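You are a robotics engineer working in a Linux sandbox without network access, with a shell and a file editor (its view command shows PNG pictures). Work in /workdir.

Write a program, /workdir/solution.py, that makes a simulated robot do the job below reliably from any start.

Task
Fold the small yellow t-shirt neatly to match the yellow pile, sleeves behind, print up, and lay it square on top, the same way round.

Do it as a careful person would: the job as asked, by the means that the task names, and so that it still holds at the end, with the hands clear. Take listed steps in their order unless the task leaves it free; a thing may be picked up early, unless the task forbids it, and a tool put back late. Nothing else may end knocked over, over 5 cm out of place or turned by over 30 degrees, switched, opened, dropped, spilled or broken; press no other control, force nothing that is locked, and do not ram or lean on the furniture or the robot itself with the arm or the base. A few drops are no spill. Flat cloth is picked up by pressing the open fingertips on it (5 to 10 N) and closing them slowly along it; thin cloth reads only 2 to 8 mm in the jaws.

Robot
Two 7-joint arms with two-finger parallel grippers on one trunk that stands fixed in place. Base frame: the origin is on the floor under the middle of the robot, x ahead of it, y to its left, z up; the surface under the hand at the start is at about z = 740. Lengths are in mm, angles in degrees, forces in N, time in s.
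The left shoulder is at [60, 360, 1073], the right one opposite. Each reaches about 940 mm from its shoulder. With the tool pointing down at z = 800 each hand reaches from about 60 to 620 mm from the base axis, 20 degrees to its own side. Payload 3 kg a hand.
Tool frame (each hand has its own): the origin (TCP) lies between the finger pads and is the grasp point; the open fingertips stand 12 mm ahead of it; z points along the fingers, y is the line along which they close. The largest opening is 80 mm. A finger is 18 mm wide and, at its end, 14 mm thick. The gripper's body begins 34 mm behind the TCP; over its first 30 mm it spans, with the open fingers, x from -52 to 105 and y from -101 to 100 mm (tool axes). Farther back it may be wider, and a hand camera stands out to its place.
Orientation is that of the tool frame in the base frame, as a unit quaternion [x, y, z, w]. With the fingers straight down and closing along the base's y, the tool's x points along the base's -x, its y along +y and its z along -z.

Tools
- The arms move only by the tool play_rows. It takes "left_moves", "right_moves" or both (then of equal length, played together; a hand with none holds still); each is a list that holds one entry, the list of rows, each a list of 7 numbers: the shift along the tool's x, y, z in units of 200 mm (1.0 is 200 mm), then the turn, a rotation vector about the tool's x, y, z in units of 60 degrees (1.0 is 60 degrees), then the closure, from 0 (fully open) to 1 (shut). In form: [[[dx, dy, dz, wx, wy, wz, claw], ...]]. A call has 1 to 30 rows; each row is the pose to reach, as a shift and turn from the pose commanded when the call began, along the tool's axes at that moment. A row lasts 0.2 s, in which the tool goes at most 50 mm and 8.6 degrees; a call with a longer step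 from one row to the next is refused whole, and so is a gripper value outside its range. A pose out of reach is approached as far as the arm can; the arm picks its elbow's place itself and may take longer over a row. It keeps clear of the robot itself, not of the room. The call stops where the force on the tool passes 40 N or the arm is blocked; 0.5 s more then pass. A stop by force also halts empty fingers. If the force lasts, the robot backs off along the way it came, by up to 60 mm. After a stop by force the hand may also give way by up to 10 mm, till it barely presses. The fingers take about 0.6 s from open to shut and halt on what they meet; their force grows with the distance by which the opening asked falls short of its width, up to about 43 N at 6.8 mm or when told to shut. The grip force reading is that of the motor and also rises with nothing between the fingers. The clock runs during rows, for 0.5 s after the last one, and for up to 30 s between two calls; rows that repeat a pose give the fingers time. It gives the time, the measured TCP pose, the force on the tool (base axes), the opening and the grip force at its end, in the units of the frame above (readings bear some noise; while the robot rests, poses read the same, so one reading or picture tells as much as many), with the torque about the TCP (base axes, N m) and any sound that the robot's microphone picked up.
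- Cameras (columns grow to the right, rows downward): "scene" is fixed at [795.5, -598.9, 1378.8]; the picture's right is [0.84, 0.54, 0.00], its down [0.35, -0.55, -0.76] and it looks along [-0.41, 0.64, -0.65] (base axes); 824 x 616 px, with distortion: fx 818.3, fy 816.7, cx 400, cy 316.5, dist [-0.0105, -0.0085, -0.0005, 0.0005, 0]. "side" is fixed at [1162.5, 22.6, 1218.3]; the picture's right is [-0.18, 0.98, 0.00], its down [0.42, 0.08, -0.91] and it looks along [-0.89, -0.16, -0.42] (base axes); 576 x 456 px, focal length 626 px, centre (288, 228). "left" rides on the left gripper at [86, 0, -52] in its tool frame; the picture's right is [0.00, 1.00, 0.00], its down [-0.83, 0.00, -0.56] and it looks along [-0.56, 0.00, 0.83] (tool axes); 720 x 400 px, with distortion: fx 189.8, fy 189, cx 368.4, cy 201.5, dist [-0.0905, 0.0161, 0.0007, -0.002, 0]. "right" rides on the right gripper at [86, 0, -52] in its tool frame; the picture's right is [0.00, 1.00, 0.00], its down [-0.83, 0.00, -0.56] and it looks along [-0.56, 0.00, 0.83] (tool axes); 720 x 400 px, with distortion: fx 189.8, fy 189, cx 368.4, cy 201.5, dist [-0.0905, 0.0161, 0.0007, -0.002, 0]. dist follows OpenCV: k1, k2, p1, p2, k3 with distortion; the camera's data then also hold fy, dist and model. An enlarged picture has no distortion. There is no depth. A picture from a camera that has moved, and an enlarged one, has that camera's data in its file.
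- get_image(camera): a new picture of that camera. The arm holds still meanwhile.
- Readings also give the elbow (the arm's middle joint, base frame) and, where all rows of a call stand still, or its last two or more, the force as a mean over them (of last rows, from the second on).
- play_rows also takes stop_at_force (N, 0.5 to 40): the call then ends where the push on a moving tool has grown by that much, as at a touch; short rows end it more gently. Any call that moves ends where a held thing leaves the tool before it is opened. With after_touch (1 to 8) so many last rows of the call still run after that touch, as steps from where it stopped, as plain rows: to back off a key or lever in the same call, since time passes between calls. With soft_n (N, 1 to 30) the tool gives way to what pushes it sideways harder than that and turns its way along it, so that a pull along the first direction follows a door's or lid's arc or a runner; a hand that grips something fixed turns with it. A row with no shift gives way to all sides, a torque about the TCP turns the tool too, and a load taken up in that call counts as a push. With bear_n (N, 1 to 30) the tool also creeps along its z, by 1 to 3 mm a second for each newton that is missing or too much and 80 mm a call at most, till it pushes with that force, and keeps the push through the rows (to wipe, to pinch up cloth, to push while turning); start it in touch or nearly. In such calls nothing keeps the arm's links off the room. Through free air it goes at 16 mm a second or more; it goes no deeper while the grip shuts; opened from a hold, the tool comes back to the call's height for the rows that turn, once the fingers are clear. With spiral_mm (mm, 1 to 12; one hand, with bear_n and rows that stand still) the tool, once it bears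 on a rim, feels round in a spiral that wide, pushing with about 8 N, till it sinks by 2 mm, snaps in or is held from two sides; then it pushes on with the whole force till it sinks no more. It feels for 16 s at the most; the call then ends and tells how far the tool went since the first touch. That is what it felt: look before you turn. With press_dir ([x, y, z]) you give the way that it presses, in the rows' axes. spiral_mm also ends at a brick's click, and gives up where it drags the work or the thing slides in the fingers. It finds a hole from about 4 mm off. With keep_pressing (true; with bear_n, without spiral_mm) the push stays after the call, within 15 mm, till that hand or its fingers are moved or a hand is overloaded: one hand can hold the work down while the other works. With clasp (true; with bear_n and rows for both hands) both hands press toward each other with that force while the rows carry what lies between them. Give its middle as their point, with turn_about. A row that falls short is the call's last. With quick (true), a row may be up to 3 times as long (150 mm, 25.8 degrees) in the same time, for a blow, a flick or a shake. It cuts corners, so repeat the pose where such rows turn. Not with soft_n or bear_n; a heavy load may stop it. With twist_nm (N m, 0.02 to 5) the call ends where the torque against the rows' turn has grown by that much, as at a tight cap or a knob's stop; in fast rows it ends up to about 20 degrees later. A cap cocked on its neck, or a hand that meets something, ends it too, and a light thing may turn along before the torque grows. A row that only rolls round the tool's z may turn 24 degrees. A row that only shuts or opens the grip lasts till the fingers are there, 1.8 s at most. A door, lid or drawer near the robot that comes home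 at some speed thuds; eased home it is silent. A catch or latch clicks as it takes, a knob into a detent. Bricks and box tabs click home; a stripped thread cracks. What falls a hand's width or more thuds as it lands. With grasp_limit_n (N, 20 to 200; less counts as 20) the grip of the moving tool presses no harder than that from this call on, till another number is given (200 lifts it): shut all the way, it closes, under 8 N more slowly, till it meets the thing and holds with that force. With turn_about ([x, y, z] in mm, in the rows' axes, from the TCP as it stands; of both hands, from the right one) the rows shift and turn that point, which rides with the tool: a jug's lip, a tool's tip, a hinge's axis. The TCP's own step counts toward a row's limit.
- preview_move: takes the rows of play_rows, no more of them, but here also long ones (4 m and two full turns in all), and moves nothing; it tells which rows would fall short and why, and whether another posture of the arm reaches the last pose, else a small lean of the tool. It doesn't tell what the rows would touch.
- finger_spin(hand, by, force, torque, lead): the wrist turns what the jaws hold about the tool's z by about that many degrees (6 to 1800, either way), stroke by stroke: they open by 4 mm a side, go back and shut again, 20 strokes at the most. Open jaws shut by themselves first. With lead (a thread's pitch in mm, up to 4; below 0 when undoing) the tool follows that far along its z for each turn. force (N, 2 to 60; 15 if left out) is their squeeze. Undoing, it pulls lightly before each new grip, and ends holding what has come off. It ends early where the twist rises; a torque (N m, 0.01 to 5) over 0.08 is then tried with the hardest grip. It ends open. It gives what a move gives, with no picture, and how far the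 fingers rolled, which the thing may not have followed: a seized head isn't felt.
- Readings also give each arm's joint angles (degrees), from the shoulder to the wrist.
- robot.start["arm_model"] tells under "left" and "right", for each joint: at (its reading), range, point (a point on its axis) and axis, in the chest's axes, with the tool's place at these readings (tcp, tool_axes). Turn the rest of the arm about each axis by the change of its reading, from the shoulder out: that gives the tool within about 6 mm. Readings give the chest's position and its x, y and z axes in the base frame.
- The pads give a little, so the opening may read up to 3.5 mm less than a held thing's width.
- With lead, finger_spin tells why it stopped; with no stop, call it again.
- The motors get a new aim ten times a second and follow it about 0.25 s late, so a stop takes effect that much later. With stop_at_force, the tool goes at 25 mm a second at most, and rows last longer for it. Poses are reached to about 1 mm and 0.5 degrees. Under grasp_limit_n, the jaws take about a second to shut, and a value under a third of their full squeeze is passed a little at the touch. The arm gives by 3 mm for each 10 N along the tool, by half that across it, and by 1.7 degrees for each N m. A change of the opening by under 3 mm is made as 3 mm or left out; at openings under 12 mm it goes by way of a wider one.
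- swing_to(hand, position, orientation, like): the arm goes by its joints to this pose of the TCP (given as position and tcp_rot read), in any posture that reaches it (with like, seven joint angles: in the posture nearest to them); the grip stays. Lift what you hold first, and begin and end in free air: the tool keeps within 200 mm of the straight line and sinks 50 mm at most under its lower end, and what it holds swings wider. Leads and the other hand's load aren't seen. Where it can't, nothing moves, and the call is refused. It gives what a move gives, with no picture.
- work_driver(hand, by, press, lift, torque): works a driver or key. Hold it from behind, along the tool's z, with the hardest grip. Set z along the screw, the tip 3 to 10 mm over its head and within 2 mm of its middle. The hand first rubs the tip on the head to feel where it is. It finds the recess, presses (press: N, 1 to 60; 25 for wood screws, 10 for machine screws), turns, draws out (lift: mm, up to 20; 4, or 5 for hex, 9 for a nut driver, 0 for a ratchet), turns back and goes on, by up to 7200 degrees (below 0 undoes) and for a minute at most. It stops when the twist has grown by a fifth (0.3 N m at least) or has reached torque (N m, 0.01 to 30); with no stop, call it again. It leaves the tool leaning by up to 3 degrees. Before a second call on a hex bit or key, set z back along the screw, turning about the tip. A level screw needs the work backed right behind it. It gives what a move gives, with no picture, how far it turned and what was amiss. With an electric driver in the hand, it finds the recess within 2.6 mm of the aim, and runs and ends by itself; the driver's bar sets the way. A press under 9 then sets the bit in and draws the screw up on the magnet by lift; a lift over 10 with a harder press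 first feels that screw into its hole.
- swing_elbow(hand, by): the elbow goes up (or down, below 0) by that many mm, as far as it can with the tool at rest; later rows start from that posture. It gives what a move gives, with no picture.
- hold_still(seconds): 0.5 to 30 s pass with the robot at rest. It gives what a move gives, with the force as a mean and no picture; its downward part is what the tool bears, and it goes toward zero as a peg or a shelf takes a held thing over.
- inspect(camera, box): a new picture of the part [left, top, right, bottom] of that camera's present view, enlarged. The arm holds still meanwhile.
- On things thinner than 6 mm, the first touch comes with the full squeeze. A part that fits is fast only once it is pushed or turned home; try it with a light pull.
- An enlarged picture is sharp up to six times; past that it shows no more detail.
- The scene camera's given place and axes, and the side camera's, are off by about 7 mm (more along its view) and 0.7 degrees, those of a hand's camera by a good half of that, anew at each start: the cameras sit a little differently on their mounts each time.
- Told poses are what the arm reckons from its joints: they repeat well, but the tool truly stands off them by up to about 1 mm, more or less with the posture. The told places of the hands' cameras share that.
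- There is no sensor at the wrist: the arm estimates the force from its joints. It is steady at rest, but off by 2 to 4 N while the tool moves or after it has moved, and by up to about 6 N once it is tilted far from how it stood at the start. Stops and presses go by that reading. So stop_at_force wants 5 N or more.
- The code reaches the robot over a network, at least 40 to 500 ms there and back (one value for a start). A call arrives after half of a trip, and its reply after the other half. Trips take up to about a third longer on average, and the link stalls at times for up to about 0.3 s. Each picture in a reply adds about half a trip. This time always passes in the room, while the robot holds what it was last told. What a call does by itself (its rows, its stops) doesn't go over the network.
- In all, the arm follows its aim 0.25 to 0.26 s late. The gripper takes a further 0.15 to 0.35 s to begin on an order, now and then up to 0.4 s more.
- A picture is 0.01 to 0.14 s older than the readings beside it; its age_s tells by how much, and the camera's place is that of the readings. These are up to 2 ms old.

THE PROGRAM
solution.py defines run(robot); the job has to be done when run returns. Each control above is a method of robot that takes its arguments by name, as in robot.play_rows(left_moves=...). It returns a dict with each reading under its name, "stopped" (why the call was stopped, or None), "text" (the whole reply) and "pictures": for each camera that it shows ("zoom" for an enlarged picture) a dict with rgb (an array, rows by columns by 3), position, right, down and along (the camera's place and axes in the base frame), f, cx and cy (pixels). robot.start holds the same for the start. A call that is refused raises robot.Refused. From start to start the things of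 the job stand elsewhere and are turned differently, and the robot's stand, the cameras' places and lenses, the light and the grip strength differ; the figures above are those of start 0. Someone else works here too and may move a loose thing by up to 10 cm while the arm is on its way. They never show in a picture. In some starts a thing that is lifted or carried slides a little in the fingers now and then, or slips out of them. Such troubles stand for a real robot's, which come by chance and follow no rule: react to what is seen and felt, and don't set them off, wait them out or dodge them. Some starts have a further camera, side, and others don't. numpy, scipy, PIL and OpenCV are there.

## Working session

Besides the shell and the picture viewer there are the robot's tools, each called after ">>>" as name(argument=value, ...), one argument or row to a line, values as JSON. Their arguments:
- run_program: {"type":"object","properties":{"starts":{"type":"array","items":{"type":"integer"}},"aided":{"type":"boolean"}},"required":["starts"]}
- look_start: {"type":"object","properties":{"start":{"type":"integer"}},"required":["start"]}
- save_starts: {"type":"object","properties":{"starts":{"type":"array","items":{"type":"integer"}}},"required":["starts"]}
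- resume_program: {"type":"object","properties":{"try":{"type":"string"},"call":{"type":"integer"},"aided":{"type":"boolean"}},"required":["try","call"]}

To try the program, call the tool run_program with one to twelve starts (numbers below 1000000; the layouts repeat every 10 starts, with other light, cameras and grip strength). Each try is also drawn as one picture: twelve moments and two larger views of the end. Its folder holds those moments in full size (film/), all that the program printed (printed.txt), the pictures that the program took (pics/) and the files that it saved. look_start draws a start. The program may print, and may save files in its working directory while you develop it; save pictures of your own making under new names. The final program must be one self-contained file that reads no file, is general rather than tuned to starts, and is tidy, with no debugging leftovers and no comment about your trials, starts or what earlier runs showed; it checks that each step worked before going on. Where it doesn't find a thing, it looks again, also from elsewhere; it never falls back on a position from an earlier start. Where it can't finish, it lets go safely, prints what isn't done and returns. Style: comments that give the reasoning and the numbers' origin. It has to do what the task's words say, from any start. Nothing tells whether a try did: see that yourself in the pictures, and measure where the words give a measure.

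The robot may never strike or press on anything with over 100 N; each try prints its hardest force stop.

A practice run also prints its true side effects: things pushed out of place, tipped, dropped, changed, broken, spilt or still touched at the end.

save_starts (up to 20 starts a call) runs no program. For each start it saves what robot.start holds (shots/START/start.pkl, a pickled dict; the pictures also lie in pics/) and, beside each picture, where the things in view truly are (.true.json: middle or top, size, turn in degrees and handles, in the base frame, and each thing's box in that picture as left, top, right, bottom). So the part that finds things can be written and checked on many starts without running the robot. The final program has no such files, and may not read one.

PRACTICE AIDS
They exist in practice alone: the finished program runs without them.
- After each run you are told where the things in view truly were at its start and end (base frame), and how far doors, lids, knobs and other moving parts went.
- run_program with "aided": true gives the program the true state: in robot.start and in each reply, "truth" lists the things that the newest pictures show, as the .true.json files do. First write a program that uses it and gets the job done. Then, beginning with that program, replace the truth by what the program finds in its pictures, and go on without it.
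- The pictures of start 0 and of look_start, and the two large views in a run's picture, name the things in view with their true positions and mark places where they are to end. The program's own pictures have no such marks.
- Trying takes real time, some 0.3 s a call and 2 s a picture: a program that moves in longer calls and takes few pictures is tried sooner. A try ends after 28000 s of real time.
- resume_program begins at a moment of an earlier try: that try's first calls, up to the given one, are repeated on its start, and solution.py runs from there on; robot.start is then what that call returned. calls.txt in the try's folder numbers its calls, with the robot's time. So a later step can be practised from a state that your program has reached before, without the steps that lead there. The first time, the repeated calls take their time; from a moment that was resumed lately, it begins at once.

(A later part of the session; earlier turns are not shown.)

```bash
cd /workdir; sed -n 420,780p dev/main.py
```

```text
        places = np.array([self.place(hand) for hand in HANDS])
        heights, yaws = np.array([self.pose[hand][1:3].real for hand in HANDS]).T
        middle, half = places.mean(), (places[0] - places[1]) / 2
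        ticks, outward = 20 * np.arange(-7, 8), np.array([1, -1])
        shifts, ways, legs = (ticks[:, None] + 1j * ticks).ravel(), {hand: [] for hand in HANDS}, []
        for k, ((left, right), new_heights, lean, gap, speed) in enumerate(stops):
            ratio = (left - right) / 2 / half
            # Short chords, so that the span hardly changes while the pair turns.
            count = int(max(abs(deg(ratio)) / 20, abs((left + right) / 2 - middle) / 140 if k <= loose else 0)) + 1
            for remaining in range(count, 0, -1):
                middle += ((left + right) / 2 - middle) / remaining
                heights = heights + (new_heights - heights) / remaining
                half, yaws = half * ratio ** (1 / count), yaws + deg(ratio) / count
                places, leans = middle + outward * half, lean - apart * outward * unit(half)
                if k < loose or (k == loose > 0 and remaining > 1):
                    cost = aloft_cost(places[:, None] + shifts, heights, leans) + np.abs(shifts) / 40
                    places = places + shifts[cost.argmin()]
                legs.append(speed)
                for hand, *pose in zip(HANDS, places, heights, yaws, leans):
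                    ways[hand].append(to(*pose, gap))
        self.move(legs, **ways)

    def pinch(self, stances, gap, floor=0, fresh=False):
        """Press the open fingertips on the cloth with about 7 N, shut them and lift a little.

        A stance is (place, yaw, lean).  A floor above the table's is felt for.
        """
        for _ in range(2):
            # The fingertips stand 12 ahead of the TCP and are 18 wide.
            touch = {hand: floor + 1 + 12 * cis(abs(lean)).real + 9 * cis(abs(lean)).imag
                     for hand, (_, _, lean) in stances.items()}
            # The hand that is over the table goes first and so makes room for the other.
            goals = {hand: to(stances[hand][0], 150, *stances[hand][1:], gap) if hand in stances else parked(hand)
                     for hand in sorted(HANDS, key=lambda h: (h in stances, SIDE[h] * self.place(h).imag))
                     if hand not in self.holding}
            ways = self.approach(goals, fresh)
            if floor > LAYER:
                self.move(**ways)
                for hand in stances:
                    self.feel_down(hand, touch[hand])
            else:
                for hand in stances:
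                    ways[hand] += [to(height=touch[hand] + above) for above in (44, 8, 0)]
                # At 12 mm a row an unseen thing under the fingers is met with less than 100 N.
                self.move((48, 48, 40, 12, 8), **ways)
            # The arm gives by 0.3 mm for each N.
            level = {hand: self.height(hand) + np.clip(0.3 * (self.reading[hand + '_wrist_force'][2] - 6), -1.3, 8)
                     for hand in stances}
            try:
                self.move(**{hand: [to(height=level[hand]), to(gap=0)] for hand in stances})
            except Mishap:
                # Cloth that bunches under a fingertip needs more room.
                log('WEDGED')  #D
                self.move((1.5,), **{hand: [to(height=self.height(hand) + 3)] for hand in stances})
            self.move((16,), **{hand: [to(height=level[hand] + 15)] for hand in stances})
            self.holding |= {hand for hand in stances if self.has_cloth(hand)}
            stances = {hand: stance for hand, stance in stances.items() if hand not in self.holding}
            if not stances:
                return
            log('EMPTY', stances)  #D
        raise Mishap('the fingers closed on nothing')

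    def rise(self, hand):
        """Way point that clears the things on the table before the hand travels."""
        return to(height=max(self.height(hand), 150))

    def release(self, hand):
        self.move(**{hand: [to(gap=70), self.rise(hand)]})

    def picture(self, hand, places, height):
        """An enlarged picture of these places; the box comes from the camera's stated lens."""
        away = np.asarray(places) - self.place(hand)
        rays = np.column_stack([away.real, away.imag, np.full(len(away), height - self.height(hand))])
        rays = (rays @ self.axes[hand] - CAMERA_AT) @ CAMERA_AXES.T
        rays = rays[:, :2] / np.maximum(rays[:, 2:], 30)
        r2 = np.minimum((rays ** 2).sum(1, keepdims=True), 6)
        pixels = [368, 201] + 190 * rays * (1 - 0.09 * r2 + 0.016 * r2 ** 2)
        box = [*np.clip(pixels.min(0), 0, [680, 360]), *np.clip(pixels.max(0), 40, [720, 400])]
        reply = self.robot.inspect(camera=hand, box=[int(v) for v in box])
        self.truth = ([t for t in reply.get('truth') or [] if 'small' in t['name']] or [None])[0]  #D
        if self.truth: log('   truth', {k: v for k, v in self.truth.items() if k in ('own_corners', 'neck', 'lies_open', 'top_z')})  #D
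        return reply['pictures']['zoom']


# ---------------------------------------------------------------------------- seeing

# Two places by which to take the shirt, the frame in which it lies there (with v toward the
# first place), and how far its outline is off that of a flat shirt.
Edge = namedtuple('Edge', 'places frame flaw')
def band_length(top, cloth, band): return np.ptp(np.percentile(band.local(top.places[(top.redness > 0.14) & cloth & (np.abs(top.places - band.origin) < 70)]).imag, [1, 99])).round()  #D


class Top:
    """A hand camera's picture laid out on a level plane, as seen from straight above."""

    def __init__(self, picture, middle, half, height=4, mm=1.5):
        self.picture, self.height, self.mm, self.corner = picture, height, mm, middle + half * (1 + 1j)
        ticks = mm * np.arange(int(2 * half / mm))
        self.places = self.corner - ticks[:, None] - 1j * ticks
        self.camera, self.camera_height = complex(*picture['position'][:2]), picture['position'][2] - TABLE
        away = self.places - self.camera
        rays = np.dstack([away.real, away.imag, np.full(away.shape, height - self.camera_height)])
        depth = np.maximum(rays @ picture['along'], 1)
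        x, y = rays @ picture['right'] / depth, rays @ picture['down'] / depth
        r2 = np.minimum(x * x + y * y, 7)
        k1, k2 = (0, 0) if picture.get('dist') is None else picture['dist'][:2]
        scale = 1 + k1 * r2 + k2 * r2 ** 2
        column = picture['cx'] + picture['f'] * x * scale - 0.5
        row = picture['cy'] + picture.get('fy', picture['f']) * y * scale - 0.5
        rows, columns = picture['rgb'].shape[:2]
        own_hand = (y > 0.58) | ((y > 0.2) & (np.abs(x) > 0.25) & (np.abs(x) < 0.45 + 1.3 * (y - 0.2)))
        self.seen = (r2 < 6) & ~own_hand & (column > 0) & (column < columns - 1) & (row > 0) & (row < rows - 1)
        rgb = cv2.remap(picture['rgb'], column.astype(np.float32), row.astype(np.float32), cv2.INTER_LINEAR)
        self.draw = rgb.copy()  #D
        self.rgb = cv2.GaussianBlur(rgb.astype(np.float32), (0, 0), 0.8)
        # Colours as shares of the brightness, which shade leaves alone.  The shirt's yellow
        # reads about 0.28 and wood 0.13; in redness the shirt reads 0.06 and its red line 0.24.
        r, g, b = np.moveaxis(self.rgb / (self.rgb.sum(2, keepdims=True) + 20), 2, 0)
        self.redness = (r - g) * (g > b)
        self.yellow = (np.minimum(r, g) - b > 0.19) | (self.redness > 0.2)

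    def index(self, places):
        offset = (self.corner - np.asarray(places)) / self.mm
        return np.array([offset.real, offset.imag])

    def read(self, field, places):
        places = np.asarray(places)
        return ndimage.map_coordinates(np.asarray(field, np.float32), self.index(places.ravel()),
                                       order=1, mode='nearest').reshape(places.shape)

    def outside(self, mask):
        """Distance from a region, below zero within it."""
        return self.mm * (ndimage.distance_transform_edt(~mask) - ndimage.distance_transform_edt(mask))

    def filled(self, corners):
        mask = np.zeros(self.places.shape, np.uint8)
        return cv2.fillPoly(mask, [self.index(corners)[::-1].T.round().astype(np.int32)], 1) > 0

    def blobs(self, mask, least):
        """The connected parts of a region that are larger than `least` mm2, largest first."""
        labels, _ = ndimage.label(mask)
        areas = np.bincount(labels.ravel())[1:] * self.mm ** 2
        return [labels == k + 1 for k in np.argsort(-areas) if areas[k] > least]

    def cloth(self, without=False):
        """The largest piece of yellow cloth with its print, or None."""
        blobs = self.blobs(ndimage.binary_opening(self.yellow & ~np.asarray(without)), 5000)
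        return ndimage.binary_fill_holes(blobs[0]) if blobs else None

    def bands(self, cloth):
        """The print's red lines, each as a frame whose v runs along the lettering."""
        frames, red = [], (self.redness > 0.14) & cloth
        for blob in self.blobs(ndimage.binary_closing(red, iterations=int(6 / self.mm) + 1), 700):
            spots = self.places[blob]
            spread = ((spots - spots.mean()) ** 2).mean()
            frames.append(Frame(spots.mean(), 1j * unit(np.sqrt(spread))))
        return frames

    def outline(self, cloth):
        """The points round a region's rim, and which of them lie on its convex hull."""
        contour = max(cv2.findContours(cloth.astype(np.uint8), cv2.RETR_EXTERNAL, cv2.CHAIN_APPROX_NONE)[0], key=len)
        return self.places[contour[:, 0, 1], contour[:, 0, 0]], np.sort(cv2.convexHull(contour, returnPoints=False)[:, 0])

    def necks(self, cloth):
        """The stretches of the rim that are shaped like the collar between both shoulders."""
        (rim, _), found = self.outline(cloth), []
        model, reach = along_outline(FLAT, 6), int(45 / self.mm)
        model = model[model.real < 17]
        inward = unit(np.roll(rim, -reach) - np.roll(rim, reach)) * 1j
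        inward *= np.sign(np.median(self.read(cloth, rim + 9 * inward)) - 0.5)
        rough = self.read(np.abs(self.outside(cloth)), rim[:, None] + inward[:, None] * model).mean(1)
        for k in np.flatnonzero((rough < 8) & (rough == ndimage.minimum_filter1d(rough, reach, mode='wrap'))):
            frame, misses = self.fit(cloth, model, Frame(rim[k], inward[k]))
            shoulders = np.array([rim[np.abs(rim - frame(z)).argmin()] for z in pair(22 + 122j)])
            # The shoulders bend easily; it is the collar's two points that tell a neck.
            bend = np.polyval(np.polyfit(model.imag, misses, 3), model.imag)
            found.append(Edge(shoulders, frame, np.std(misses - bend) + 0.2 * np.std(bend)))
        return found

    def hems(self, cloth):
        """The straight edges between two corners that have the shirt's body behind them."""
        (rim, hull), found = self.outline(cloth), []
        model, reach = along_outline(FLAT, 10), int(45 / self.mm)
        bend = np.abs(deg((np.roll(rim, -reach) - rim) / (rim - np.roll(rim, reach) + 1e-9)))
        corners = rim[[k for k in np.flatnonzero((bend > 50) & (bend == ndimage.maximum_filter1d(bend, 2 * reach, mode='wrap')))
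                       if np.abs(rim[hull] - rim[k]).min() < 10]]
        for ends in zip(corners, np.roll(corners, -1)):
            if abs(abs(ends[1] - ends[0]) - 2 * HEM_CORNER.imag) < 45:
                axis = 1j * unit(ends[1] - ends[0])
                axis *= np.sign(dot(axis, np.mean(ends) - self.places[cloth].mean()))
                frame, misses = self.fit(cloth, model[model.real > 280], Frame(np.mean(ends) - HEM_CORNER.real * axis, axis))
                log('   hem', np.round(ends), 'flaw', np.abs(misses).mean())  #D
                found.append(Edge(np.array(sorted(ends, key=lambda end: -frame.local(end).imag)), frame, np.abs(misses).mean()))
        return found

    def print_up(self, frame, cloth):
        """Whether some of the print shows where it belongs in this frame."""
        letters = self.filled(frame(mirrored([70 + 55j, 185 + 55j]))) & cloth & (~self.yellow | (self.redness > 0.14))
        return letters.sum() * self.mm ** 2 > 400

    def creases(self, cloth, to_hidden):
        """Where a shirt that lies print up is to be pinched for either lengthwise fold.

        Only the neck, the hem and the side by that fold have to lie flat; flaws are 1 at their limits.
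        """
        found, outside = [], self.outside(cloth)
        points = along_outline(FLAT, 8)
        neck, hem = (points.real < 22) & (points.imag > -60), (points.real > 400) & (points.imag > 0) & (points.imag < 120)
        seam = (points.real > 195) & (points.real < 370) & (points.imag > 0)
        for band, sign in ((band, sign) for band in self.bands(cloth)[:1] for sign in (1, -1)):
            axis = band.axis * np.sign(dot(band.axis, self.places[cloth].mean() - band.origin))
            frame = Frame(band.origin - BAND * axis, axis, sign)
            for _ in range(2):
                shown = self.read(to_hidden, frame(points)) > 10
                frame, _ = self.fit(cloth, points[shown & (neck | hem | seam)], frame)
            misses, shift = self.read(outside, frame(points)) * shown, frame.local(band.origin) - BAND
            flaws = (np.abs(misses[neck]).mean() / 7, np.abs(misses[seam]).max() / 20, np.abs(misses[hem]).max() / 18,
                     abs(shift.real) / 18, abs(shift.imag) / 14, abs(deg((band.axis / frame.axis) ** 2)) / 2 / 10)
            # The fold at the neck goes by the print as well, and the fingers must stay on the hem.
            places = CREASES + [0.5j * shift.imag, -np.median(misses[hem])]
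            log('CREASE', sign, 'shift', shift, 'flaws', np.array(flaws), 'band', band_length(self, cloth, band)); self.poly(frame(points[neck | hem | seam]), (255, 0, 255) if sign > 0 else (0, 255, 255)); [self.mark(z, (255, 0, 255) if sign > 0 else (0, 255, 255)) for z in frame(places)]; self.text('%.1f' % max(flaws), sign > 0)  #D
            if self.read(outside, frame(places)).max() < -10:
                found.append(Edge(frame(places), frame, max(flaws)))
        return found

    def fit(self, mask, points, guess):
        """Lay points of an outline on a region's rim; gives their frame and how far outside each is."""
        outside = self.outside(mask).astype(np.float32)

        def frame(q):
            return Frame(complex(q[0], q[1]), cis(q[2]), guess.sign)

        def misses(q):
            return self.read(outside, frame(q)(points))

        def slopes(q):
            return np.column_stack([misses(q + step / 2) - misses(q - step / 2) for step in np.eye(3)])

        best = least_squares(misses, [guess.origin.real, guess.origin.imag, deg(guess.axis)], slopes,
                             loss='soft_l1', f_scale=4, x_scale=[4, 4, 1], max_nfev=30)
        return frame(best.x), best.fun
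    def px(self, p): return tuple(int(round(v)) for v in self.index(p)[::-1])  #D
    def mark(self, p, col=(255, 0, 255), r=3): cv2.circle(self.draw, self.px(p), r, col, -1)  #D
    def poly(self, P, col=(255, 0, 255)): [cv2.line(self.draw, self.px(a), self.px(b), col, 1) for a, b in zip(P, np.roll(P, -1))]  #D
    def text(self, s, k=0): cv2.putText(self.draw, s, (4, len(self.draw) - 8 - 18 * k), 0, .55, (255, 255, 255), 2)  #D


def tip(spots, score):
    """The outermost of a cloth's spots by some score, and the direction from it into the cloth."""
    end = spots[np.argmax(score)]
    return end, unit(spots[np.abs(spots - end) < 45].mean() - end)


def edges(local, u):
    """Where a cloth, given by its spots in a frame, ends to both sides at one u."""
    across = local.imag[np.abs(local.real - u) < 8]
    if len(across) < 20:
        raise Mishap('the shirt is not where it was laid')
    return np.percentile(across, [0.5, 99.5])


# A folded shirt in one view: by how many mm its outline is off, and where its red line shows.
Sighting = namedtuple('Sighting', 'miss frame band top')


def folded_shirt(top):
    """Find a folded shirt by its red line and its outline."""
    cloth, found = ndimage.binary_fill_holes(top.yellow), [Sighting(np.inf, None, None, top)]
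    for band in top.bands(cloth):
        # The print lies toward the fold, which tells the collar's end from the other.
        for axis in (band.axis, -band.axis):
            frame, misses = top.fit(cloth, along_outline(FOLDED, 8), Frame(band.origin - PILE_BAND * axis, axis))
            found.append(Sighting(np.abs(misses).mean() + 0.2 * abs(frame(PILE_BAND) - band.origin), frame, band.origin, top))
    return min(found, key=lambda sighting: sighting.miss)


def pile_height(sightings):
    """The whole number of layers at which views from several places agree on where the red line is."""
    def spread(height):
        return np.std([band + (top.camera - band) * (height - top.height) / (top.camera_height - top.height)
                       for _, _, band, top in sightings])
    return min(LAYER * np.arange(2, 7), key=spread)


# ---------------------------------------------------------------------------- planning

def laying(half, depth, cut=0, short=0):
    """Stops by which two hands lay down what hangs `depth` below them, sinking as fast as they travel.

    They end at 200 + half and 200 - half, having come along v.  Beginning late by `cut` crumples
    that much of the far end; `short` lets that much of the near end fall.
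    """
    grips, way = 200 + np.array([half, -half]), depth + 30 - cut
    stops = [Stop(grips - 1j * way, np.full(2, depth + 60), speed=48)]
    for remaining, speed in ((way, 25), (70, 34), (short, 25)):
        height = np.interp(remaining, [0, 70, way], [28, 65, min(depth + 10, way)])
        stops.append(Stop(grips - 1j * remaining, np.full(2, height), -1j * np.interp(remaining, [0, 140], [20, 0]), 0, speed))
    return stops


def draping(widths):
    """Stops that lay a shirt on its print by one crease and go back over it, which leaves a strip.

    On the way out the free side is drawn straight, and that fixes where it lies.  On the way back
    the hands keep just slack enough not to drag it, and the new crease rolls along at half their
    speed.  They come down early, so that the flap under them is trailed flat and doesn't buckle.
    """
    out = [Stop(CREASES + 1j * v, np.full(2, height), speed=speed)
           for v, height, speed in ((-335, 390, 45), (-285, 300, 30), (-60, 140, 30), (-165, 155, 30))]
    # A crease ends twice the width from where it would lie flat, and 20 beyond the fingers.
    return out + [Stop(CREASES + 1j * (20 + v - 2 * widths), np.full(2, height), 1j * lean)
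                  for v, height, lean in ((95, 80, 14), (50, 48, 20), (0, 36, 20))]


def leaving(stop):
    """Stops that let go and slip the lower fingers out from under the cloth's end."""
    beyond = stop.places - 30 * unit(stop.lean)
    return [stop._replace(gap=44), Stop(beyond, stop.heights + 4, stop.lean, 44), Stop(beyond, np.full(2, 150), 0, 44, 48)]


def wall(excess, scale):
    """A cost that is 1 at a limit and grows e-fold with each `scale` past it."""
    return np.exp(np.minimum(excess / scale, 40))


def carry_cost(hand, place, height):
    # The reach with as much lean as the height allows, less 20 mm.
    radius, limit = np.abs(place - SHOULDER[hand]), np.interp(height, [15, 100, 330, 560], [810, 855, 900, 860])
    # A leaning hand must keep off the feet of both arms.
    return wall(radius - limit, 12) + wall(325 - radius, 12) + wall(245 - np.abs(place - SHOULDER[OTHER[hand]]), 12)


def clash_cost(places, heights=(15, 15), leans=(0, 0)):
    """The arms want 25 mm between them, and seen from above they must not cross."""
    room = clearance(*zip(places, heights, leans))
    cost = wall(25 - room, 11) + 0.3 * wall(25 - room, 80)
    for hand, own, other in zip(HANDS, places, places[::-1]):
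        local = (own - other) * np.conj(unit(other - SHOULDER[OTHER[hand]]))
        cost += wall(np.minimum(-local.real - 60, 60 - SIDE[hand] * local.imag), 15)
    return cost


def aloft_cost(places, heights, leans=(0, 0)):
    return sum(map(carry_cost, HANDS, places, heights)) + clash_cost(places, heights, leans)


# Where and how two hands lay the shirt down; the mark lets a plan that failed be known again.
Plan = namedtuple('Plan', 'cost hand frame stops mark')


class Room:
    """A map of the table and of what stands on it, and what it costs to use its places."""

    def __init__(self, tops, pile, height, earlier=None):
        self.map, self.last_plan, self.failed_plans = tops[0], None, earlier.failed_plans if earlier else []
        bare, seen = [self.bare_table(top, pile) for top in tops], np.sum([top.seen for top in tops], axis=0)
        # What lies off the table's plane shifts from picture to picture, so most must agree.
        agreed = np.sum([b | top.yellow & top.seen for b, top in zip(bare, tops)], axis=0) > 0.7 * seen
        bare, shirt = np.any(bare, axis=0), np.any([top.yellow for top in tops], axis=0)
        surface = self.map.blobs(ndimage.binary_opening(agreed, iterations=3), 0)[0]
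        # A shirt that lies spread out can hide a whole end of the table, which doesn't move.
```

```bash
cd /workdir; sed -n 780,1100p dev/main.py
```

```text
        # A shirt that lies spread out can hide a whole end of the table, which doesn't move.
        spots = np.concatenate([self.map.places[surface], pile(FOLDED), earlier.corners if earlier else []])
        self.corners = convex_hull(spots)
        table = self.map.filled(self.corners)
        # A thing is what no picture shows as bare table, save the shirts and their shadows.
        things = table & (seen > 0) & ~bare
        things = ndimage.binary_opening(things & (self.map.outside(shirt) > 25), iterations=2)
        self.to_edge, self.to_things = -self.map.outside(table), self.map.outside(things)
        self.pile_height = height
        self.put_pile(pile)

    @staticmethod
    def bare_table(top, pile):
        """What has the colour that prevails round the pile, at 0.55 to 1.35 times its brightness."""
        colour = np.median(top.rgb[top.seen & ~top.yellow & (np.abs(top.places - pile(-100 - 200j)) < 260)], axis=0)
        ratio = np.log((top.rgb + 5) / (colour + 5))
        return top.seen & (np.ptp(ratio, axis=2) < 0.09) & (ratio.mean(2) > -0.6) & (ratio.mean(2) < 0.3)

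    def put_pile(self, pile):
        self.pile = pile
        self.to_pile = to_pile = self.map.outside(self.map.filled(pile(FOLDED * 1.09)))
        # Cloth may at need hang over the edge or touch the pile, but must keep off other things.
        self.for_cloth = [np.logaddexp(0, (5 - self.to_edge) / 12),
                          np.logaddexp(0, (15 - to_pile) / 10) + 2.5 * np.logaddexp(0, (20 - self.to_things) / 12)]
        # Fingers reach 45 from the TCP; the hand's body clears the pile, but not taller things.
        self.for_hand = (wall(35 - self.to_edge, 15) + wall(50 - to_pile, 12) + 0.5 / (1 + wall(to_pile - 100, 15))
                         + wall(85 - self.to_things, 18))

    def cloth_cost(self, frame, outline, care=1):
        """For a piece of cloth lying in a frame; `care` weighs its touching anything."""
        points = along_outline(outline, 90)
        places = np.array([frame(z) for z in np.append(points, (points[::3] + points.mean()) / 2)])
        overhang, overlap = (self.map.read(field, places) for field in self.for_cloth)
        return 4 * overhang.mean(0) + care * (4 * overlap.mean(0) + 0.5 * overlap.max(0))

    def low_cost(self, place):
        return self.map.read(self.for_hand, place)

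    def off_pile(self, place):
        """The place, shifted by up to 30 so that open fingers come down beside the pile."""
        slope = sum(step * self.map.read(self.to_pile, place + step) for step in (8, 8j, -8, -8j))
        return place + unit(slope) * np.clip(45 - self.map.read(self.to_pile, place), 0, 30)

    def pile_cost(self, place, yaw, lean):
        """For the fingers or the rim of the hand's body, 47 above their tips, coming down on the pile."""
        total, tilt = 0, cis(np.abs(lean))
        for offset, rise in [(z, 0) for z in (42j, -42j)] + [(z, 47) for z in (100j, -100j, 30 + 90j, 30 - 90j, 52, -105)]:
            offset = offset * cis(yaw)
            height = rise and rise * tilt.real + dot(offset, unit(lean)) * tilt.imag
            total += (np.clip(1 - self.map.read(self.to_pile, place + offset) / 12, 0, 2)
                      * np.clip((self.pile_height + 2 - height) / 5, 0, 1))
        return total

    def pinch_cost(self, hand, place, closing=None):
        """A hand can lean out to reach 70 farther, but only about the line along which it closes."""
        away = place - SHOULDER[hand]
        share = 0.7 if closing is None else np.abs((unit(away) / closing).imag)
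        return wall(np.abs(away) - 770 - 65 * share, 12) + wall(345 - np.abs(away), 12) + self.low_cost(place)

    def pair_cost(self, places, closing=None):
        return sum(self.pinch_cost(hand, place, closing) for hand, place in zip(HANDS, places)) + clash_cost(places)

    def waist_cost(self, places):
        """Two hands close together lean apart with their cameras outward, 105 from the fingers."""
        total, leans = 0, [-APART * SIDE[hand] * unit(places[0] - places[1]) for hand in HANDS]
        for hand, place, lean in zip(HANDS, places, leans):
            total += self.low_cost(place) + wall(overstretch(hand, place, 15, lean) + 8, 12)
            total += wall(25 - self.map.read(self.to_pile, place - 105 * unit(lean)), 12)
        return total + clash_cost(places, leans=leans)

    def way_cost(self, frame, hand, stops):
        """For stops given in a frame, with this hand's place first."""
        total, order = 0, slice(None, None, SIDE[hand])
        for stop in stops:
            places, heights = [frame(z) for z in stop.places[order]], stop.heights[order]
            total += aloft_cost(places, heights, [frame.way(lean) for lean in np.full(2, stop.lean)[order]])
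            total += sum(self.low_cost(place) for place, height in zip(places, heights) if height < 70)
        return total

    def cheapest(self, kind, cost):
        """The place and direction with the least cost: a coarse search, then a fine one round it.

        Plans like one that has ended in a mishap cost more, so that it isn't simply repeated.
        """
        grid = self.map.places[::6, ::6][self.to_edge[::6, ::6] > -60]
        places, directions = grid[np.abs(grid - 60) < 950], cis(np.arange(0, 360, 12))
        for _ in range(2):
            places, directions = (a.ravel() for a in np.meshgrid(places, directions))
            costs = cost(places, directions) + sum(
                1.5 * np.exp(-np.abs(places - place) / 100 - 3 * np.abs(directions - direction))
                for failed, place, direction in self.failed_plans if failed == kind)
            place, direction = places[costs.argmin()], directions[costs.argmin()]
            ticks = np.arange(-36, 37, 6)
            places, directions = place + ticks[:, None] + 1j * ticks, direction * cis(np.arange(-12, 13, 2))
        return float(costs.min()), place, direction

    def plan_trail(self, hand, start):
        """Where one hand ends trailing the shirt, and which way, for the other to take its tail."""
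        other, order = OTHER[hand], slice(None, None, SIDE[hand])

        def cost(end, way):
            total = carry_cost(hand, end - 480 * way, 520) + carry_cost(hand, end - 240 * way, 270) + carry_cost(hand, end, 90)
            total += np.minimum(self.low_cost(end - 30 * way), 2) + 0.001 * np.abs(end - 480 * way - start)
            total += self.cloth_cost(Frame(end, -way), mirrored([80 + 50j, 460 + 50j]))
            total += np.minimum(*[self.pinch_cost(h, end - 230 * way) for h in HANDS]) / 2
            for tail in (end - 370 * way, end - 440 * way):
                total += self.pinch_cost(other, tail) / 2
            return total + clash_cost((end, end - 370 * way)[order], (90, 150)[order])
        total, *plan = self.cheapest(hand, cost)
        self.last_plan = (hand, *plan)
        log('trail', hand, total, plan[0], deg(plan[1]))  #D
        return plan

    def plan(self, name, hand, sign, cost, stops):
        """The plan with the frame of the least cost; the search turns it about the shirt's middle."""
        kind = name, hand, sign
        total, place, axis = self.cheapest(kind, lambda place, axis: cost(Frame(place - 200 * axis, axis, sign)))
        return Plan(total, hand, Frame(place - 200 * axis, axis, sign), stops, (kind, place, axis))

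    def plan_lay(self, name, hand, signs, half, shape, sequel, savings):
        """Where to lay down a shape that hangs from 200 + half, in this hand, and 200 - half.

        `sequel` gives the cost of what comes next from the frame in which it will lie.  Where the
        arms can't reach far enough, one of the savings (cut, short) shortens their way.
        """
        depth, plans = -shape.imag.min(), []
        for cut, short in savings:
            penalty, stops = cut / 30 + short / 40, laying(half, depth, cut, short)
            if plans and min(plan.cost for plan in plans) < penalty + 1:
                break

            def cost(frame):
                return (penalty + self.cloth_cost(frame, clipped(shape, cut - depth, 30 - short))
                        + self.way_cost(frame, hand, [stops[0], stops[-1]]) + sequel(frame))
            plans += [self.plan(name, hand, sign, cost, stops) for sign in signs]
        log('  plans', name, hand, signs, [round(p.cost, 1) for p in plans])  #D
        return min(plans, key=lambda plan: plan.cost)

    def either_way_cost(self, frame, places, closing=None):
        """For pinching two places with whichever hands suit them; a miss costs no more than a new try."""
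        costs = [self.pair_cost([frame(z) for z in order], closing) for order in (places, places[::-1])]
        return np.minimum(np.minimum(*costs), 3 * FEASIBLE)

    def plan_ends(self, length):
        """Where to lay a shirt that hangs from its longest stretch.

        Its shoulders will lie aslant, one way or the other, or else its hem will lie at the far end.
        """
        half = 0.48 * min(length, 460)
        shape = 200 + np.array([-half, half, 145 - 310j, -145 - 310j])
        pairs = 200 + np.array([[180 - 110j, -255j], [-180 - 110j, -255j], [135 - 295j, -135 - 295j]])
        return self.plan_lay('ends', 'left', [1, -1], half, shape,
                             lambda frame: sum(self.either_way_cost(frame, places) for places in pairs) / 2, [(0, 0), (70, 0)])

    def plan_flat(self, end, hand, turn_over, print_up):
        """Where to lay a shirt that hangs from one end, so that the hands can go on with it."""
        def hanging(z):
            return 200 + 1j * (z - GRIPS[end].real if end == 'hem' else GRIPS[end].real - z)

        def sequel(frame):
            hem = self.either_way_cost(frame, hanging(pair(HEM_CORNER - 14 - 14j)))
            if end == 'neck':
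                return hem + (2 if print_up else 3.5)
            if not print_up:
                return hem + 6
            return np.minimum(*[self.either_way_cost(frame, hanging(crease), frame.axis) for crease in pair(CREASES)])
        # The grip at +v comes to 200 + half at the neck and to 200 - half at the hem.
        return self.plan_lay(end, hand if end == 'neck' else OTHER[hand], [-1 if turn_over else 1], GRIPS[end].imag,
                             hanging(FLAT), sequel, [(0, 0), (25, 60 if end == 'neck' else 0)])

    def plan_drape(self, hand, sign):
        """Where to drape a shirt into a strip that the hands can then take across its middle."""
        stops, middle = draping(2 * CREASES.imag), -2j * crease_at(WAIST)

        def cost(frame):
            return (self.way_cost(frame, hand, [stops[0], stops[2], stops[-1]])
                    + self.cloth_cost(frame, middle + mirrored([-10 + 90j, 400 + 85j]), 4)
                    + self.waist_cost([frame(WAIST + middle) + side * 62j * frame.axis for side in (-1, 1)]))
        return self.plan('drape', hand, sign, cost, stops)


# ---------------------------------------------------------------------------- the job

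class Job:
    def __init__(self, robot):
        self.robot, self.arms = robot, Arms(robot)
        self.room, self.shirt, self.let_go_at, self.pile_covered = None, None, [], False
        # What the shirt was last laid down by, which way its hem should lie since, and how many
        # lays and mishaps there have been since it was opened out.
        self.laid_by, self.hemward, self.setbacks = None, 0, 0

    # -- looking

    def snap(self, hand, target, half, height=4):
        picture = self.arms.picture(hand, target + half * cis(np.arange(0, 360, 30)), height)
        top = Top(picture, target, half + 60, height, 1.5 if half > 200 else 1)
        if self.arms.truth: [top.mark(complex(*c[:2]), col) for c, col in zip(self.arms.truth['own_corners'] + [self.arms.truth['neck']], [(255, 0, 0)] * 2 + [(0, 0, 255)] * 2 + [(0, 255, 0)])]  #D
        return top

    def look(self, target, half, camera_height, height=4, hand=None):
        """Look with the nearer hand, while the other one keeps out of the picture."""
        hand = hand or min(HANDS, key=lambda h: abs(target - SHOULDER[h]))
        self.arms.move(**self.arms.approach({OTHER[hand]: parked(OTHER[hand]), hand: viewing(hand, target, camera_height)}))
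        return self.snap(hand, target, half, height)

    def to_pile(self, top):
        """Distance from the part of a view that the pile covers, from its foot to its top."""
        foot = self.room.pile(FOLDED)
        scale = (top.camera_height - top.height) / (top.camera_height - self.room.pile_height)
        return top.outside(top.filled(convex_hull(np.append(foot, top.camera + scale * (foot - top.camera)))))

    def pile_has_moved(self, top):
        """Whether a good part of its top, beside the print, is no longer yellow."""
        rise = (self.room.pile_height - 5 - top.height) / (top.camera_height - top.height)
        local = self.room.pile.local(top.places + rise * (top.camera - top.places))
        plain = (np.abs(local.real) < PILE_LENGTH / 2 - 15) & (np.abs(local.imag) < PILE_WIDTH / 2 - 12)
        plain &= (np.abs(local.imag) > 64) | (local.real < -45)
        self._miss = (plain & top.seen & ~top.yellow).sum() * top.mm ** 2  #D
        return (plain & top.seen & ~top.yellow).sum() * top.mm ** 2 > 1500

    def shirt_in(self, top):
        # A hand that holds the shirt may hide the pile.
        if not self.arms.holding and self.pile_has_moved(top):
            save('moved', top.draw)  #D
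            raise Mishap('the pile has been moved')
        # The pile's lower shirts stick out by up to 25, so that near it only what joins the shirt counts.
        to_pile = self.to_pile(top)
        core = top.cloth(without=to_pile < 25)
        if core is None:
            save('lost', top.draw)  #D
            raise Lost('the shirt is not where it was expected')
        cloth = top.cloth(without=(to_pile < 4) | (top.outside(core) > 22))
        self.shirt = top.places[cloth].mean()
        return cloth

    def find_pile(self, near, height):
        """Look straight down on the pile; its top shirt is widest halfway up its thickness.

        Where the shirt lies on it or against it, the pile is taken to be where it was last seen.
        """
        sighting = folded_shirt(self.look(near, 190, 400, height - LAYER / 2))
        if sighting.frame: log('pile', sighting.frame.origin, deg(sighting.frame.axis), sighting.miss, height); sighting.top.poly(sighting.frame(FOLDED)); save('pile', sighting.top.draw)  #D
        if sighting.miss < 9:
            return sighting.frame
        if not self.room:
            raise Mishap('the pile is not to be seen')
        return self.room.pile

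    def survey(self, shift):
        """Map the table from both hands' cameras, and find the pile and the shirt."""
        arms, room, pictures = self.arms, self.room, []
        for target in (480, 760):
            order = sorted(HANDS, key=lambda hand: SIDE[hand] * arms.place(hand).imag)
            arms.move(**arms.approach({hand: viewing(hand, target + shift + 250j * SIDE[hand], 520) for hand in order}))
            pictures += [self.robot.get_image(camera=hand)['pictures'][hand] for hand in HANDS]
        sightings = [folded_shirt(Top(p, 550, 600, 2 * LAYER, 2.5)) for p in pictures]
        log('survey', np.array([s.miss for s in sightings]))  #D
        sightings = sorted((s for s in sightings if s.miss < 14), key=lambda s: s.miss)
        if sightings:
            height = room.pile_height if room else pile_height(sightings)
            pile = self.find_pile(sightings[0].frame.origin, height)
        elif room:
            pile, height, self.pile_covered = room.pile, room.pile_height, True
        else:
            raise Mishap('the pile is not to be seen')
        self.room = Room([Top(p, 650 + 150j, 850, 0, 5) for p in pictures], pile, height, room)
        m = self.room.map; m.draw[self.room.to_things < 0] = (255, 0, 0); m.draw[abs(self.room.to_edge) < 6] = (0, 255, 0); m.poly(pile(FOLDED)); save('room', m.draw)  #D
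        found = []
        for top in (Top(p, 600, 700, 30, 4) for p in pictures):
            cloth = top.cloth(without=(self.to_pile(top) < 25) | (self.room.map.read(self.room.to_edge, top.places) < -100))
            if cloth is not None:
                found.append(top.places[cloth].mean())
        self.shirt = complex(np.median(np.real(found)), np.median(np.imag(found))) if found else pile.origin

    # -- handling

    def stance(self, hand, place, closing, slack=0, turn=0, lean=0):
        """Yaw and lean for a pinch that closes within `slack` degrees of a direction.

        Both fingertips must touch, so the hand leans about the closing line only: by 18
        degrees with the camera going down, by 35 with it going up.  `turn` is still to come.
        """
        off, flip, pitch = np.meshgrid(np.linspace(-slack, slack, 9), 180 * np.arange(-2, 4), np.arange(-18, 36))
        yaws = deg(closing) - 90 + flip + off
        leans = -pitch * cis(yaws)
        cost = (6 * np.maximum(overstretch(hand, place, 13, leans), 0) + np.abs(leans - lean) + np.abs(off)
                + 0.15 * np.abs(yaws - self.arms.yaw(hand)) + 9 * np.abs(allowed_yaw(hand, place, yaws) - yaws)
                + np.abs(allowed_yaw(hand, place, yaws + turn) - yaws - turn) + 60 * self.room.pile_cost(place, yaws, leans))
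        return place, yaws.flat[cost.argmin()], leans.flat[cost.argmin()]

    def pair_cost(self, hand, places, closing=None):
        return self.room.pair_cost(places[::SIDE[hand]], closing)

    def pinch_pair(self, hand, places, closing, slack=0):
        """Pinch two places, the first of them with this hand."""
        left, right = places[::SIDE[hand]]
        self.arms.pinch({h: self.stance(h, place, closing, slack, deg(1j / (left - right)), -8 * SIDE[h] * unit(left - right))
                         for h, place in zip(HANDS, (left, right))}, 48)

    def follow(self, plan, stops):
        """Lift the shirt, lead the hands through stops in the plan's frame and let go."""
        log('lay', plan.mark[0][0], plan.cost, plan.hand, plan.frame(200), deg(plan.frame.axis), plan.frame.sign, 'start v', plan.stops[0].places[0].imag, 'end', plan.stops[-1].places[0].imag)  #D
        frame, order, way = plan.frame, slice(None, None, SIDE[plan.hand]), []
        for stop in stops + leaving(stops[-1]):
            places = frame(stop.places)
            # Leaning by 20 degrees, a hand's body comes lower than the pile's top.
            share = np.interp(self.room.map.read(self.room.to_pile, places), [100, 130], [0.4, 1])
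            way.append(stop._replace(places=places[order], heights=stop.heights[order], lean=(share * frame.way(stop.lean))[order]))
        held, first = np.array([self.arms.place(hand) for hand in HANDS]), way[0]
        spread = first.places - first.places.mean()
        over = held.mean() + 0.3 * (self.shirt - held.mean()) + spread * unit(3 * unit((held[0] - held[1]) / spread[0]) + 1)
        self.room.last_plan, self.let_go_at = plan.mark, way[-1].places
        self.arms.carry([Stop(over, 0.6 * first.heights, speed=45)] + way, loose=1)

    def grips_at(self, top, cloth, corners):
        """Places 20 in from these corners of the cloth."""
        spots = top.places[cloth]
        return self.room.off_pile(np.array([end + 20 * tip(spots, -np.abs(spots - end))[1] for end in corners]))

    # -- opening the shirt out
```

```bash
cd /workdir; sed -n 1100,1403p dev/main.py
```

```text
    def take_heap(self):
        """Take a little cloth from the top of the heap, which stands about 100 high."""
        top = self.look(self.shirt, 220, 420, 60)
        cloth = self.shirt_in(top)
        place = top.places.flat[top.outside(cloth).argmin()]
        top.mark(place); save('heap', top.draw)  #D
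        hand = min(HANDS, key=lambda h: abs(place - SHOULDER[h]))
        _, yaw, lean = self.stance(hand, place, 1j * unit(place - SHOULDER[hand]))
        ways = self.arms.approach({OTHER[hand]: parked(OTHER[hand]), hand: to(place, 150, yaw, lean, 56)})
        ways[hand] += [to(height=70), to(gap=0), to(height=95)]
        self.arms.move((48, 48, 25), **ways)
        if self.arms.has_cloth(hand):
            self.arms.holding.add(hand)

    def take_from_pile(self):
        pile = self.room.pile
        hand = min(HANDS, key=lambda h: abs(pile.origin - SHOULDER[h]))
        outward = unit(pile.origin - SHOULDER[hand])
        self.arms.pinch({hand: (pile(-40), deg(outward), 0)}, 60, self.room.pile_height)
        self.shirt = pile.origin

    def take_corner(self, top, cloth):
        """Take a corner that sticks out and can be pinched; not one that was just held to no avail."""
        spots = top.places[cloth][::5]
        merit = np.abs(spots - spots.mean()) / 25 - sum(6 / (1 + wall(np.abs(spots - z) - 110, 20)) for z in self.let_go_at)
        hand, cost = min(((hand, self.room.pinch_cost(hand, spots) - merit) for hand in HANDS), key=lambda o: o[1].min())
        end, inward = tip(spots, -cost)
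        log('corner', hand, end); top.mark(end, (0, 255, 255), 5); save('corner', top.draw)  #D
        self.take_tip(hand, end, inward)

    def take_tip(self, hand, end, inward):
        place = complex(self.room.off_pile(end + 22 * inward))
        if self.room.pinch_cost(hand, place) > 3 * FEASIBLE:
            raise Mishap('no hand can pinch the shirt where it lies')
        self.arms.pinch({hand: self.stance(hand, place, inward, 60)}, 60)

    def trail(self, hand):
        """Let the shirt hang from one hand, trail it onto the table and give a view of its tail."""
        arms, other = self.arms, OTHER[hand]
        end, way = self.room.plan_trail(hand, self.shirt)
        start, target = end - 480 * way, end - 330 * way
        # Jaws that close along the way leave the cloth free to lie down on either face.
        yaw = min(deg(way) + np.arange(-270, 271, 180), key=lambda y: abs(y - deg(end - SHOULDER[hand])))
        over = within_reach(hand, arms.place(hand) + 0.6 * (self.shirt - arms.place(hand)))
        if other in arms.holding:
            arms.release(other)
        arms.move(**arms.approach({other: parked(other)}), **{
            hand: [to(), to(arms.place(hand) + 0.3 * (over - arms.place(hand)), max(arms.height(hand), 200)),
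                   to(over, 560, (yaw + arms.yaw(hand)) / 2, 0)]})
        arms.move((48, 48, 44), **{hand: [to(start, 530, yaw), to(end - 70 * way, 90), to(end)],
                                   other: [to(), viewing(other, target - 100 * way, 480), viewing(other, target - 50 * way, 480)]})
        return self.snap(other, target, 260)

    def take_ends(self):
        """Hand the shirt on from tail to tail, until the hands hold its longest stretch."""
        arms, room = self.arms, self.room
        for turn in range(5):
            hand = min(arms.holding, key=lambda h: abs(arms.place(h) - SHOULDER[h]))
            top = self.trail(hand)
            spots, held = top.places[self.shirt_in(top)], arms.place(hand)
            hindrance = np.minimum(*[room.pinch_cost(h, spots) for h in HANDS])
            end, inward = tip(spots, np.abs(spots - held) - 8 * np.maximum(hindrance - 2 * FEASIBLE, 0))
            length, self.shirt = abs(end - held), (end + held) / 2
            log('TAIL', turn, length); top.mark(end); top.text('%.0f' % length); save('tail', top.draw)  #D
            costs = {h: room.pinch_cost(h, end + 22 * inward) + (h == hand) for h in HANDS}
            # From a sleeve to the far hem corner is 500; the grip and the rise to the hand use
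            # up about 40 of that, and a tail that has landed in a bunch up to 70 more.
            if (length > 390 - 60 * (turn > 2) and costs[OTHER[hand]] < 2 * FEASIBLE
                    and clash_cost((held, end)[::SIDE[hand]], (90, 15)[::SIDE[hand]]) < FEASIBLE):
                self.take_tip(OTHER[hand], end, inward)
                return length
            arms.release(hand)
            self.take_tip(min(HANDS, key=costs.get), end, inward)
        raise Mishap("the shirt doesn't hang free")

    def lay_by_ends(self, length):
        plan = self.room.plan_ends(length)
        self.follow(plan, plan.stops)
        self.shirt, self.laid_by, self.hemward, self.setbacks = plan.frame(200 - 135j), 'ends', plan.frame.way(-1j), 0

    def ends_shown(self, top, cloth):
        """The neck and the hem, where they show.  A true neck's flaw is under 3, or little more if
        the print is under it; other edges begin at 3.  Many an edge looks like a hem, so that
        must lie where the neck or the last lay says it does.
        """
        bands = top.bands(cloth)
        necks = [neck for neck in sorted(top.necks(cloth), key=lambda neck: neck.flaw)
                 if neck.flaw < (5 if any(abs(band.origin - neck.frame(BAND)) < 22 for band in bands) else 3.2)][:1]
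        hems = [hem for hem in top.hems(cloth) if hem.flaw < 11 and (
            dot(hem.frame.axis, self.hemward) > 0.9 or any(abs(hem.frame.origin - neck.frame.origin) < 50 for neck in necks))]
        return [('neck', neck) for neck in necks] + [('hem', hem) for hem in hems]

    def flatten(self, top, cloth):
        """Hang the shirt by its shoulders or its hem and lay it down; False if neither can be taken.

        The far end comes to lie flat.  The held end does too, unless the shirt is turned over.
        """
        options = []
        for end, edge in self.ends_shown(top, cloth):
            places = self.grips_at(top, cloth, edge.places)
            # Laid by both sleeves, the shirt has its top folded over, and the print tells nothing.
            print_up = top.print_up(edge.frame, cloth) or (end, self.laid_by) == ('hem', 'ends')
            for hand in HANDS:
                cost = self.pair_cost(hand, places)
                log('  end', end, np.round(places), 'flaw', edge.flaw, 'cost', cost, hand, 'print up', print_up)  #D
                for turn_over in (False, True) if cost < 3 * FEASIBLE else ():
                    plan = self.room.plan_flat(end, hand, turn_over, print_up != turn_over)
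                    merit = cost + plan.cost + 0.5 * turn_over + 0.1 * edge.flaw + (end == self.laid_by)
                    options += [(merit, end, hand, places, edge, plan)] * (plan.cost < 5 * FEASIBLE)
        if not options:
            return False
        _, end, hand, places, edge, plan = min(options, key=lambda option: option[0])
        [top.mark(z, (255, 255, 255), 5) for z in places]; top.text('%.1f %s%s' % (edge.flaw, 'UP' if top.print_up(edge.frame, cloth) else 'DOWN', ' turn' * (plan.frame.sign < 0)), 2); save(end, top.draw)  #D
        self.pinch_pair(hand, places, edge.frame.axis, 30)
        self.follow(plan, plan.stops)
        self.shirt, self.laid_by, self.hemward = plan.frame(200 - 170j), end, plan.frame.way(1j if end == 'hem' else -1j)
        return True

    # -- folding

    def drape(self, creases, errors=0):
        """Take the shirt by the best of these creases and drape it; gives the strip's frame, with v
        toward that crease, or None if none is within reach.  `errors` tell how far out the crease lies.
        """
        options = []
        for crease, hand in ((crease, hand) for crease in creases for hand in HANDS):
            cost = self.pair_cost(hand, crease.places, crease.frame.way(1j))
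            if cost < 2 * FEASIBLE:
                plan = self.room.plan_drape(hand, -crease.frame.sign)
                log('  page', hand, crease.frame.sign, crease.flaw, cost, plan.cost)  #D
                options += [(cost + plan.cost + 8 * crease.flaw, crease, plan)] * (plan.cost < 3 * FEASIBLE)
        if not options:
            return None
        _, crease, plan = min(options, key=lambda option: option[0])
        self.pinch_pair(plan.hand, crease.places, crease.frame.way(1j))
        # Most of this crease's error is made up for by the next, so that the width comes out right.
        self.follow(plan, draping(2 * CREASES.imag + 0.3 * errors))
        strip = Frame(plan.frame(-2j * crease_at(WAIST)), plan.frame.axis, crease.frame.sign)
        self.shirt = strip(200)
        return strip

    def measure_strip(self, planned):
        """The strip's frame (by its print), its two edges at some u, its print's slant and its flaw."""
        top = self.look(planned(200), 250, 430, 10)
        cloth = self.shirt_in(top)
        spots, bands = top.places[cloth], top.bands(cloth)
        if not bands:
            save('strip', top.draw)  #D
            raise Mishap('the print is not up')
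        local, us = planned.local(spots), np.arange(60, 340, 20)
        axis = unit(planned.way(1 + 1j * np.polyfit(us, [edges(local, u).mean() for u in us], 1)[0]))
        frame = Frame(bands[0].origin - BAND * axis, axis, planned.sign)
        local, us = frame.local(spots), np.array([35, 80, 130, WAIST, 290, 365])
        sides = us[:, None] + 1j * np.array([edges(local, u) for u in us])
        slant = planned.sign * deg((bands[0].axis / axis) ** 2) / 2
        excess, ends = np.diff(sides.imag)[:, 0] - 2 * crease_at(us), np.percentile(local.real, [0.1, 99.9])
        flaws = excess.max() / 18, -excess[:4].min() / 18, abs(sides.imag[:3].mean()) / 15, abs(slant) / 9, (ends[1] - 402) / 30
        log('STRIP', planned.local(frame.origin), deg(axis / planned.axis), 'slant', slant, 'ends', ends, 'sides', sides.imag.T.round().tolist(), 'excess', excess.round(), 'flaws', np.array(flaws)); top.poly(frame(mirrored([-13 + 85j, 402 + 78j]))); top.text(str(excess.round())); save('strip', top.draw)  #D
        return frame, sides, slant, max(flaws)

    def perfect_strip(self, planned):
        """While the strip is faulty, keep its better crease and make the other anew."""
        frame, sides, slant, flaw = self.measure_strip(planned)
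        for lenience in (1, 1.2):
            if flaw < lenience:
                break
            distances = np.abs(sides.imag)
            better = np.abs(distances - crease_at(sides.real)).mean(0).argmin()
            turned = Frame(frame.origin, frame.axis, frame.sign * (1 if better else -1))
            errors = np.interp(CREASES.real, sides.real[:, 0], distances[:, better]) - CREASES.imag
            log('REDO', better, errors)  #D
            planned = self.drape([Edge(turned(CREASES + 1j * (errors - 6)), turned, 0)], errors)
            if not planned:
                break
            frame, sides, slant, flaw = self.measure_strip(planned)
        if flaw > 1.5:
            raise Mishap("the sides don't fold evenly")
        return frame, sides, slant

    def stack(self, frame, sides, slant):
        """Take the strip across its middle and trail it onto the pile, hem half under."""
        arms, pile, floor = self.arms, self.room.pile, self.room.pile_height
        # Along the lettering, so that a sheared strip hangs square; 18 in from its edges.
        across = sides[3].imag + [18, -18]
        held = frame(WAIST + 1j * across.mean() + 1j * (across - across.mean()) * cis(slant))[::int(frame.sign)]
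        leftward, middle = unit(held[0] - held[1]), held.mean()
        apart = np.array([1, -1]) * abs(held[0] - middle)
        log('waist cost', float(self.room.waist_cost(held)))  #D
        if self.room.waist_cost(held) > 4 * FEASIBLE:
            raise Mishap("the hands can't take the strip")
        # The cameras look outward, where there is room for them.
        arms.pinch({hand: (place, deg(leftward / 1j) - 90 * SIDE[hand], -APART * SIDE[hand] * leftward)
                    for hand, place in zip(HANDS, held)}, 50, 2, fresh=True)
        final = -1j * pile.axis

        def stop(u, height, gap=0, speed=22):
            return Stop(pile(u) + apart * final, floor + height, 0, gap, speed)

        turned = middle + apart * leftward * (final / leftward) ** 0.25
        self.pile_covered = True
        arms.carry([Stop(held, 110, speed=35), Stop(turned, floor + 255, speed=35), stop(-125, 262, speed=35)], APART + 6, loose=2)
        self.film()  #D
        arms.carry([stop(-132, 241), stop(-112, 209), stop(0, 103), stop(86, 38), stop(86, 32), stop(86, 32, 45),
                    stop(106, 32, 45), stop(106, 150, 45, 40)], APART + 6)
        self.shirt = pile.origin

    def film(self):  #D
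        for cam in ('scene', 'side'):  #D
            if cam in self.robot.start.get('pictures', {}): save(cam, self.robot.get_image(camera=cam)['pictures'][cam]['rgb'])  #D

    def check_stack(self):
        """How far the shirt on the pile is from neat; 1 is as much as may pass."""
        pile = self.room.pile
        top = self.look(pile.origin, 190, 420, self.room.pile_height + 15)
        cloth = top.cloth()
        if cloth is None or not top.bands(cloth):
            return np.inf
        local, band = pile.local(top.places[cloth]), top.bands(cloth)[0]
        ends, sides = np.percentile(local.real, [0.1, 99.9]), np.percentile(local.imag, [0.1, 99.9])
        rims = np.array([edges(local, u) for u in np.arange(-70, 71, 20)])
        flaws = (np.abs(ends - np.array([-1, 1]) * PILE_LENGTH / 2).max() / 20, np.abs(np.abs(sides) - PILE_WIDTH / 2).max() / 20,
                 abs(np.ptp(ends) - PILE_LENGTH) / 18, abs(np.ptp(sides) - PILE_WIDTH) / 20,
                 np.abs(sides - np.median(rims, axis=0)).max() / 14, abs(pile.local(band.origin).imag - sides.mean()) / 18,
                 abs(deg((band.axis / pile.axis) ** 2)) / 2 / 9)
        log('END', ends, sides, 'size', np.ptp(ends).round(), np.ptp(sides).round(), 'band', np.round(pile.local(band.origin)), 'flaws', np.array(flaws), 'top', self.arms.truth and self.arms.truth['top_z']); top.poly(pile(FOLDED)); top.text('%.0fx%.0f %.1f' % (np.ptp(ends), np.ptp(sides), max(flaws))); save('end', top.draw); self.film()  #D
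        return max(flaws)

    # -- the whole

    def attempt(self, number):
        arms = self.arms
        if not arms.holding:
            self.survey((0, 120j, -120j, -100)[number % 4])
            if number == 0:
                self.take_heap()
        while arms.reading['t'] < TIME_LIMIT:
            if arms.holding:
                self.lay_by_ends(self.take_ends())
            top = self.look(self.shirt, 320, 520)
            try:
                cloth = self.shirt_in(top)
            except Lost:
                if not self.pile_covered or abs(self.shirt - self.room.pile.origin) > 250:
                    raise
                self.take_from_pile()
                continue
            # The longer it takes, the less exacting is the choice.
            lenience = 1 + arms.reading['t'] / 2000
            creases = [crease for crease in top.creases(cloth, self.to_pile(top)) if crease.flaw < lenience]
            if creases: save('crease', top.draw)  #D
            planned = self.setbacks < 7 and self.drape(creases)
            if planned:
                strip = self.perfect_strip(planned)
                self.room.put_pile(self.find_pile(self.room.pile.origin, self.room.pile_height))
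                self.stack(*strip)
                if self.check_stack() < 1:
                    return True
                self.take_from_pile()
                continue
            self.setbacks += 1
            if self.setbacks > 5 or not self.flatten(top, cloth):
                self.take_corner(top, cloth)
        return False

    def let_go(self):
        """Put the shirt back where it last lay, and take the hands away."""
        arms = self.arms
        for hand in sorted(arms.holding, key=lambda h: -abs(self.shirt - SHOULDER[h])):
            if len(arms.holding) == 1 and arms.height(hand) > 120:
                arms.move(**arms.approach({OTHER[hand]: parked(OTHER[hand])}))
                arms.move(**{hand: [to(within_reach(hand, self.shirt)), to(height=110)]})
            arms.release(hand)
        order = sorted(HANDS, key=lambda hand: SIDE[hand] * arms.place(hand).imag)
        arms.move(**arms.approach({hand: parked(hand) for hand in order}))

    def recover(self, again):
        """After a mishap a hand that still holds the shirt goes on with it, unless that has just failed."""
        self.arms.take_stock()
        self.setbacks += 1
        if self.room and self.room.last_plan:
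            self.room.failed_plans.append(self.room.last_plan)
        if again:
            try:
                self.let_go()
            except Mishap:
                self.arms.take_stock()


def run(robot):
    job, done, failed_at = Job(robot), False, -np.inf
    for number in range(20):
        try:
            done = job.attempt(number)
        except SystemExit: return  #D
        except Mishap as mishap:
            print('Starting over:', mishap)
            log('MISHAP', mishap)  #D
            job.recover(job.arms.reading['t'] < failed_at + 20)
            failed_at = job.arms.reading['t']
        if done or job.arms.reading['t'] > TIME_LIMIT:
            break
    job.recover(True)
    print('The shirt lies folded on the pile.' if done else 'Not done: the shirt is not folded and on the pile.')
```

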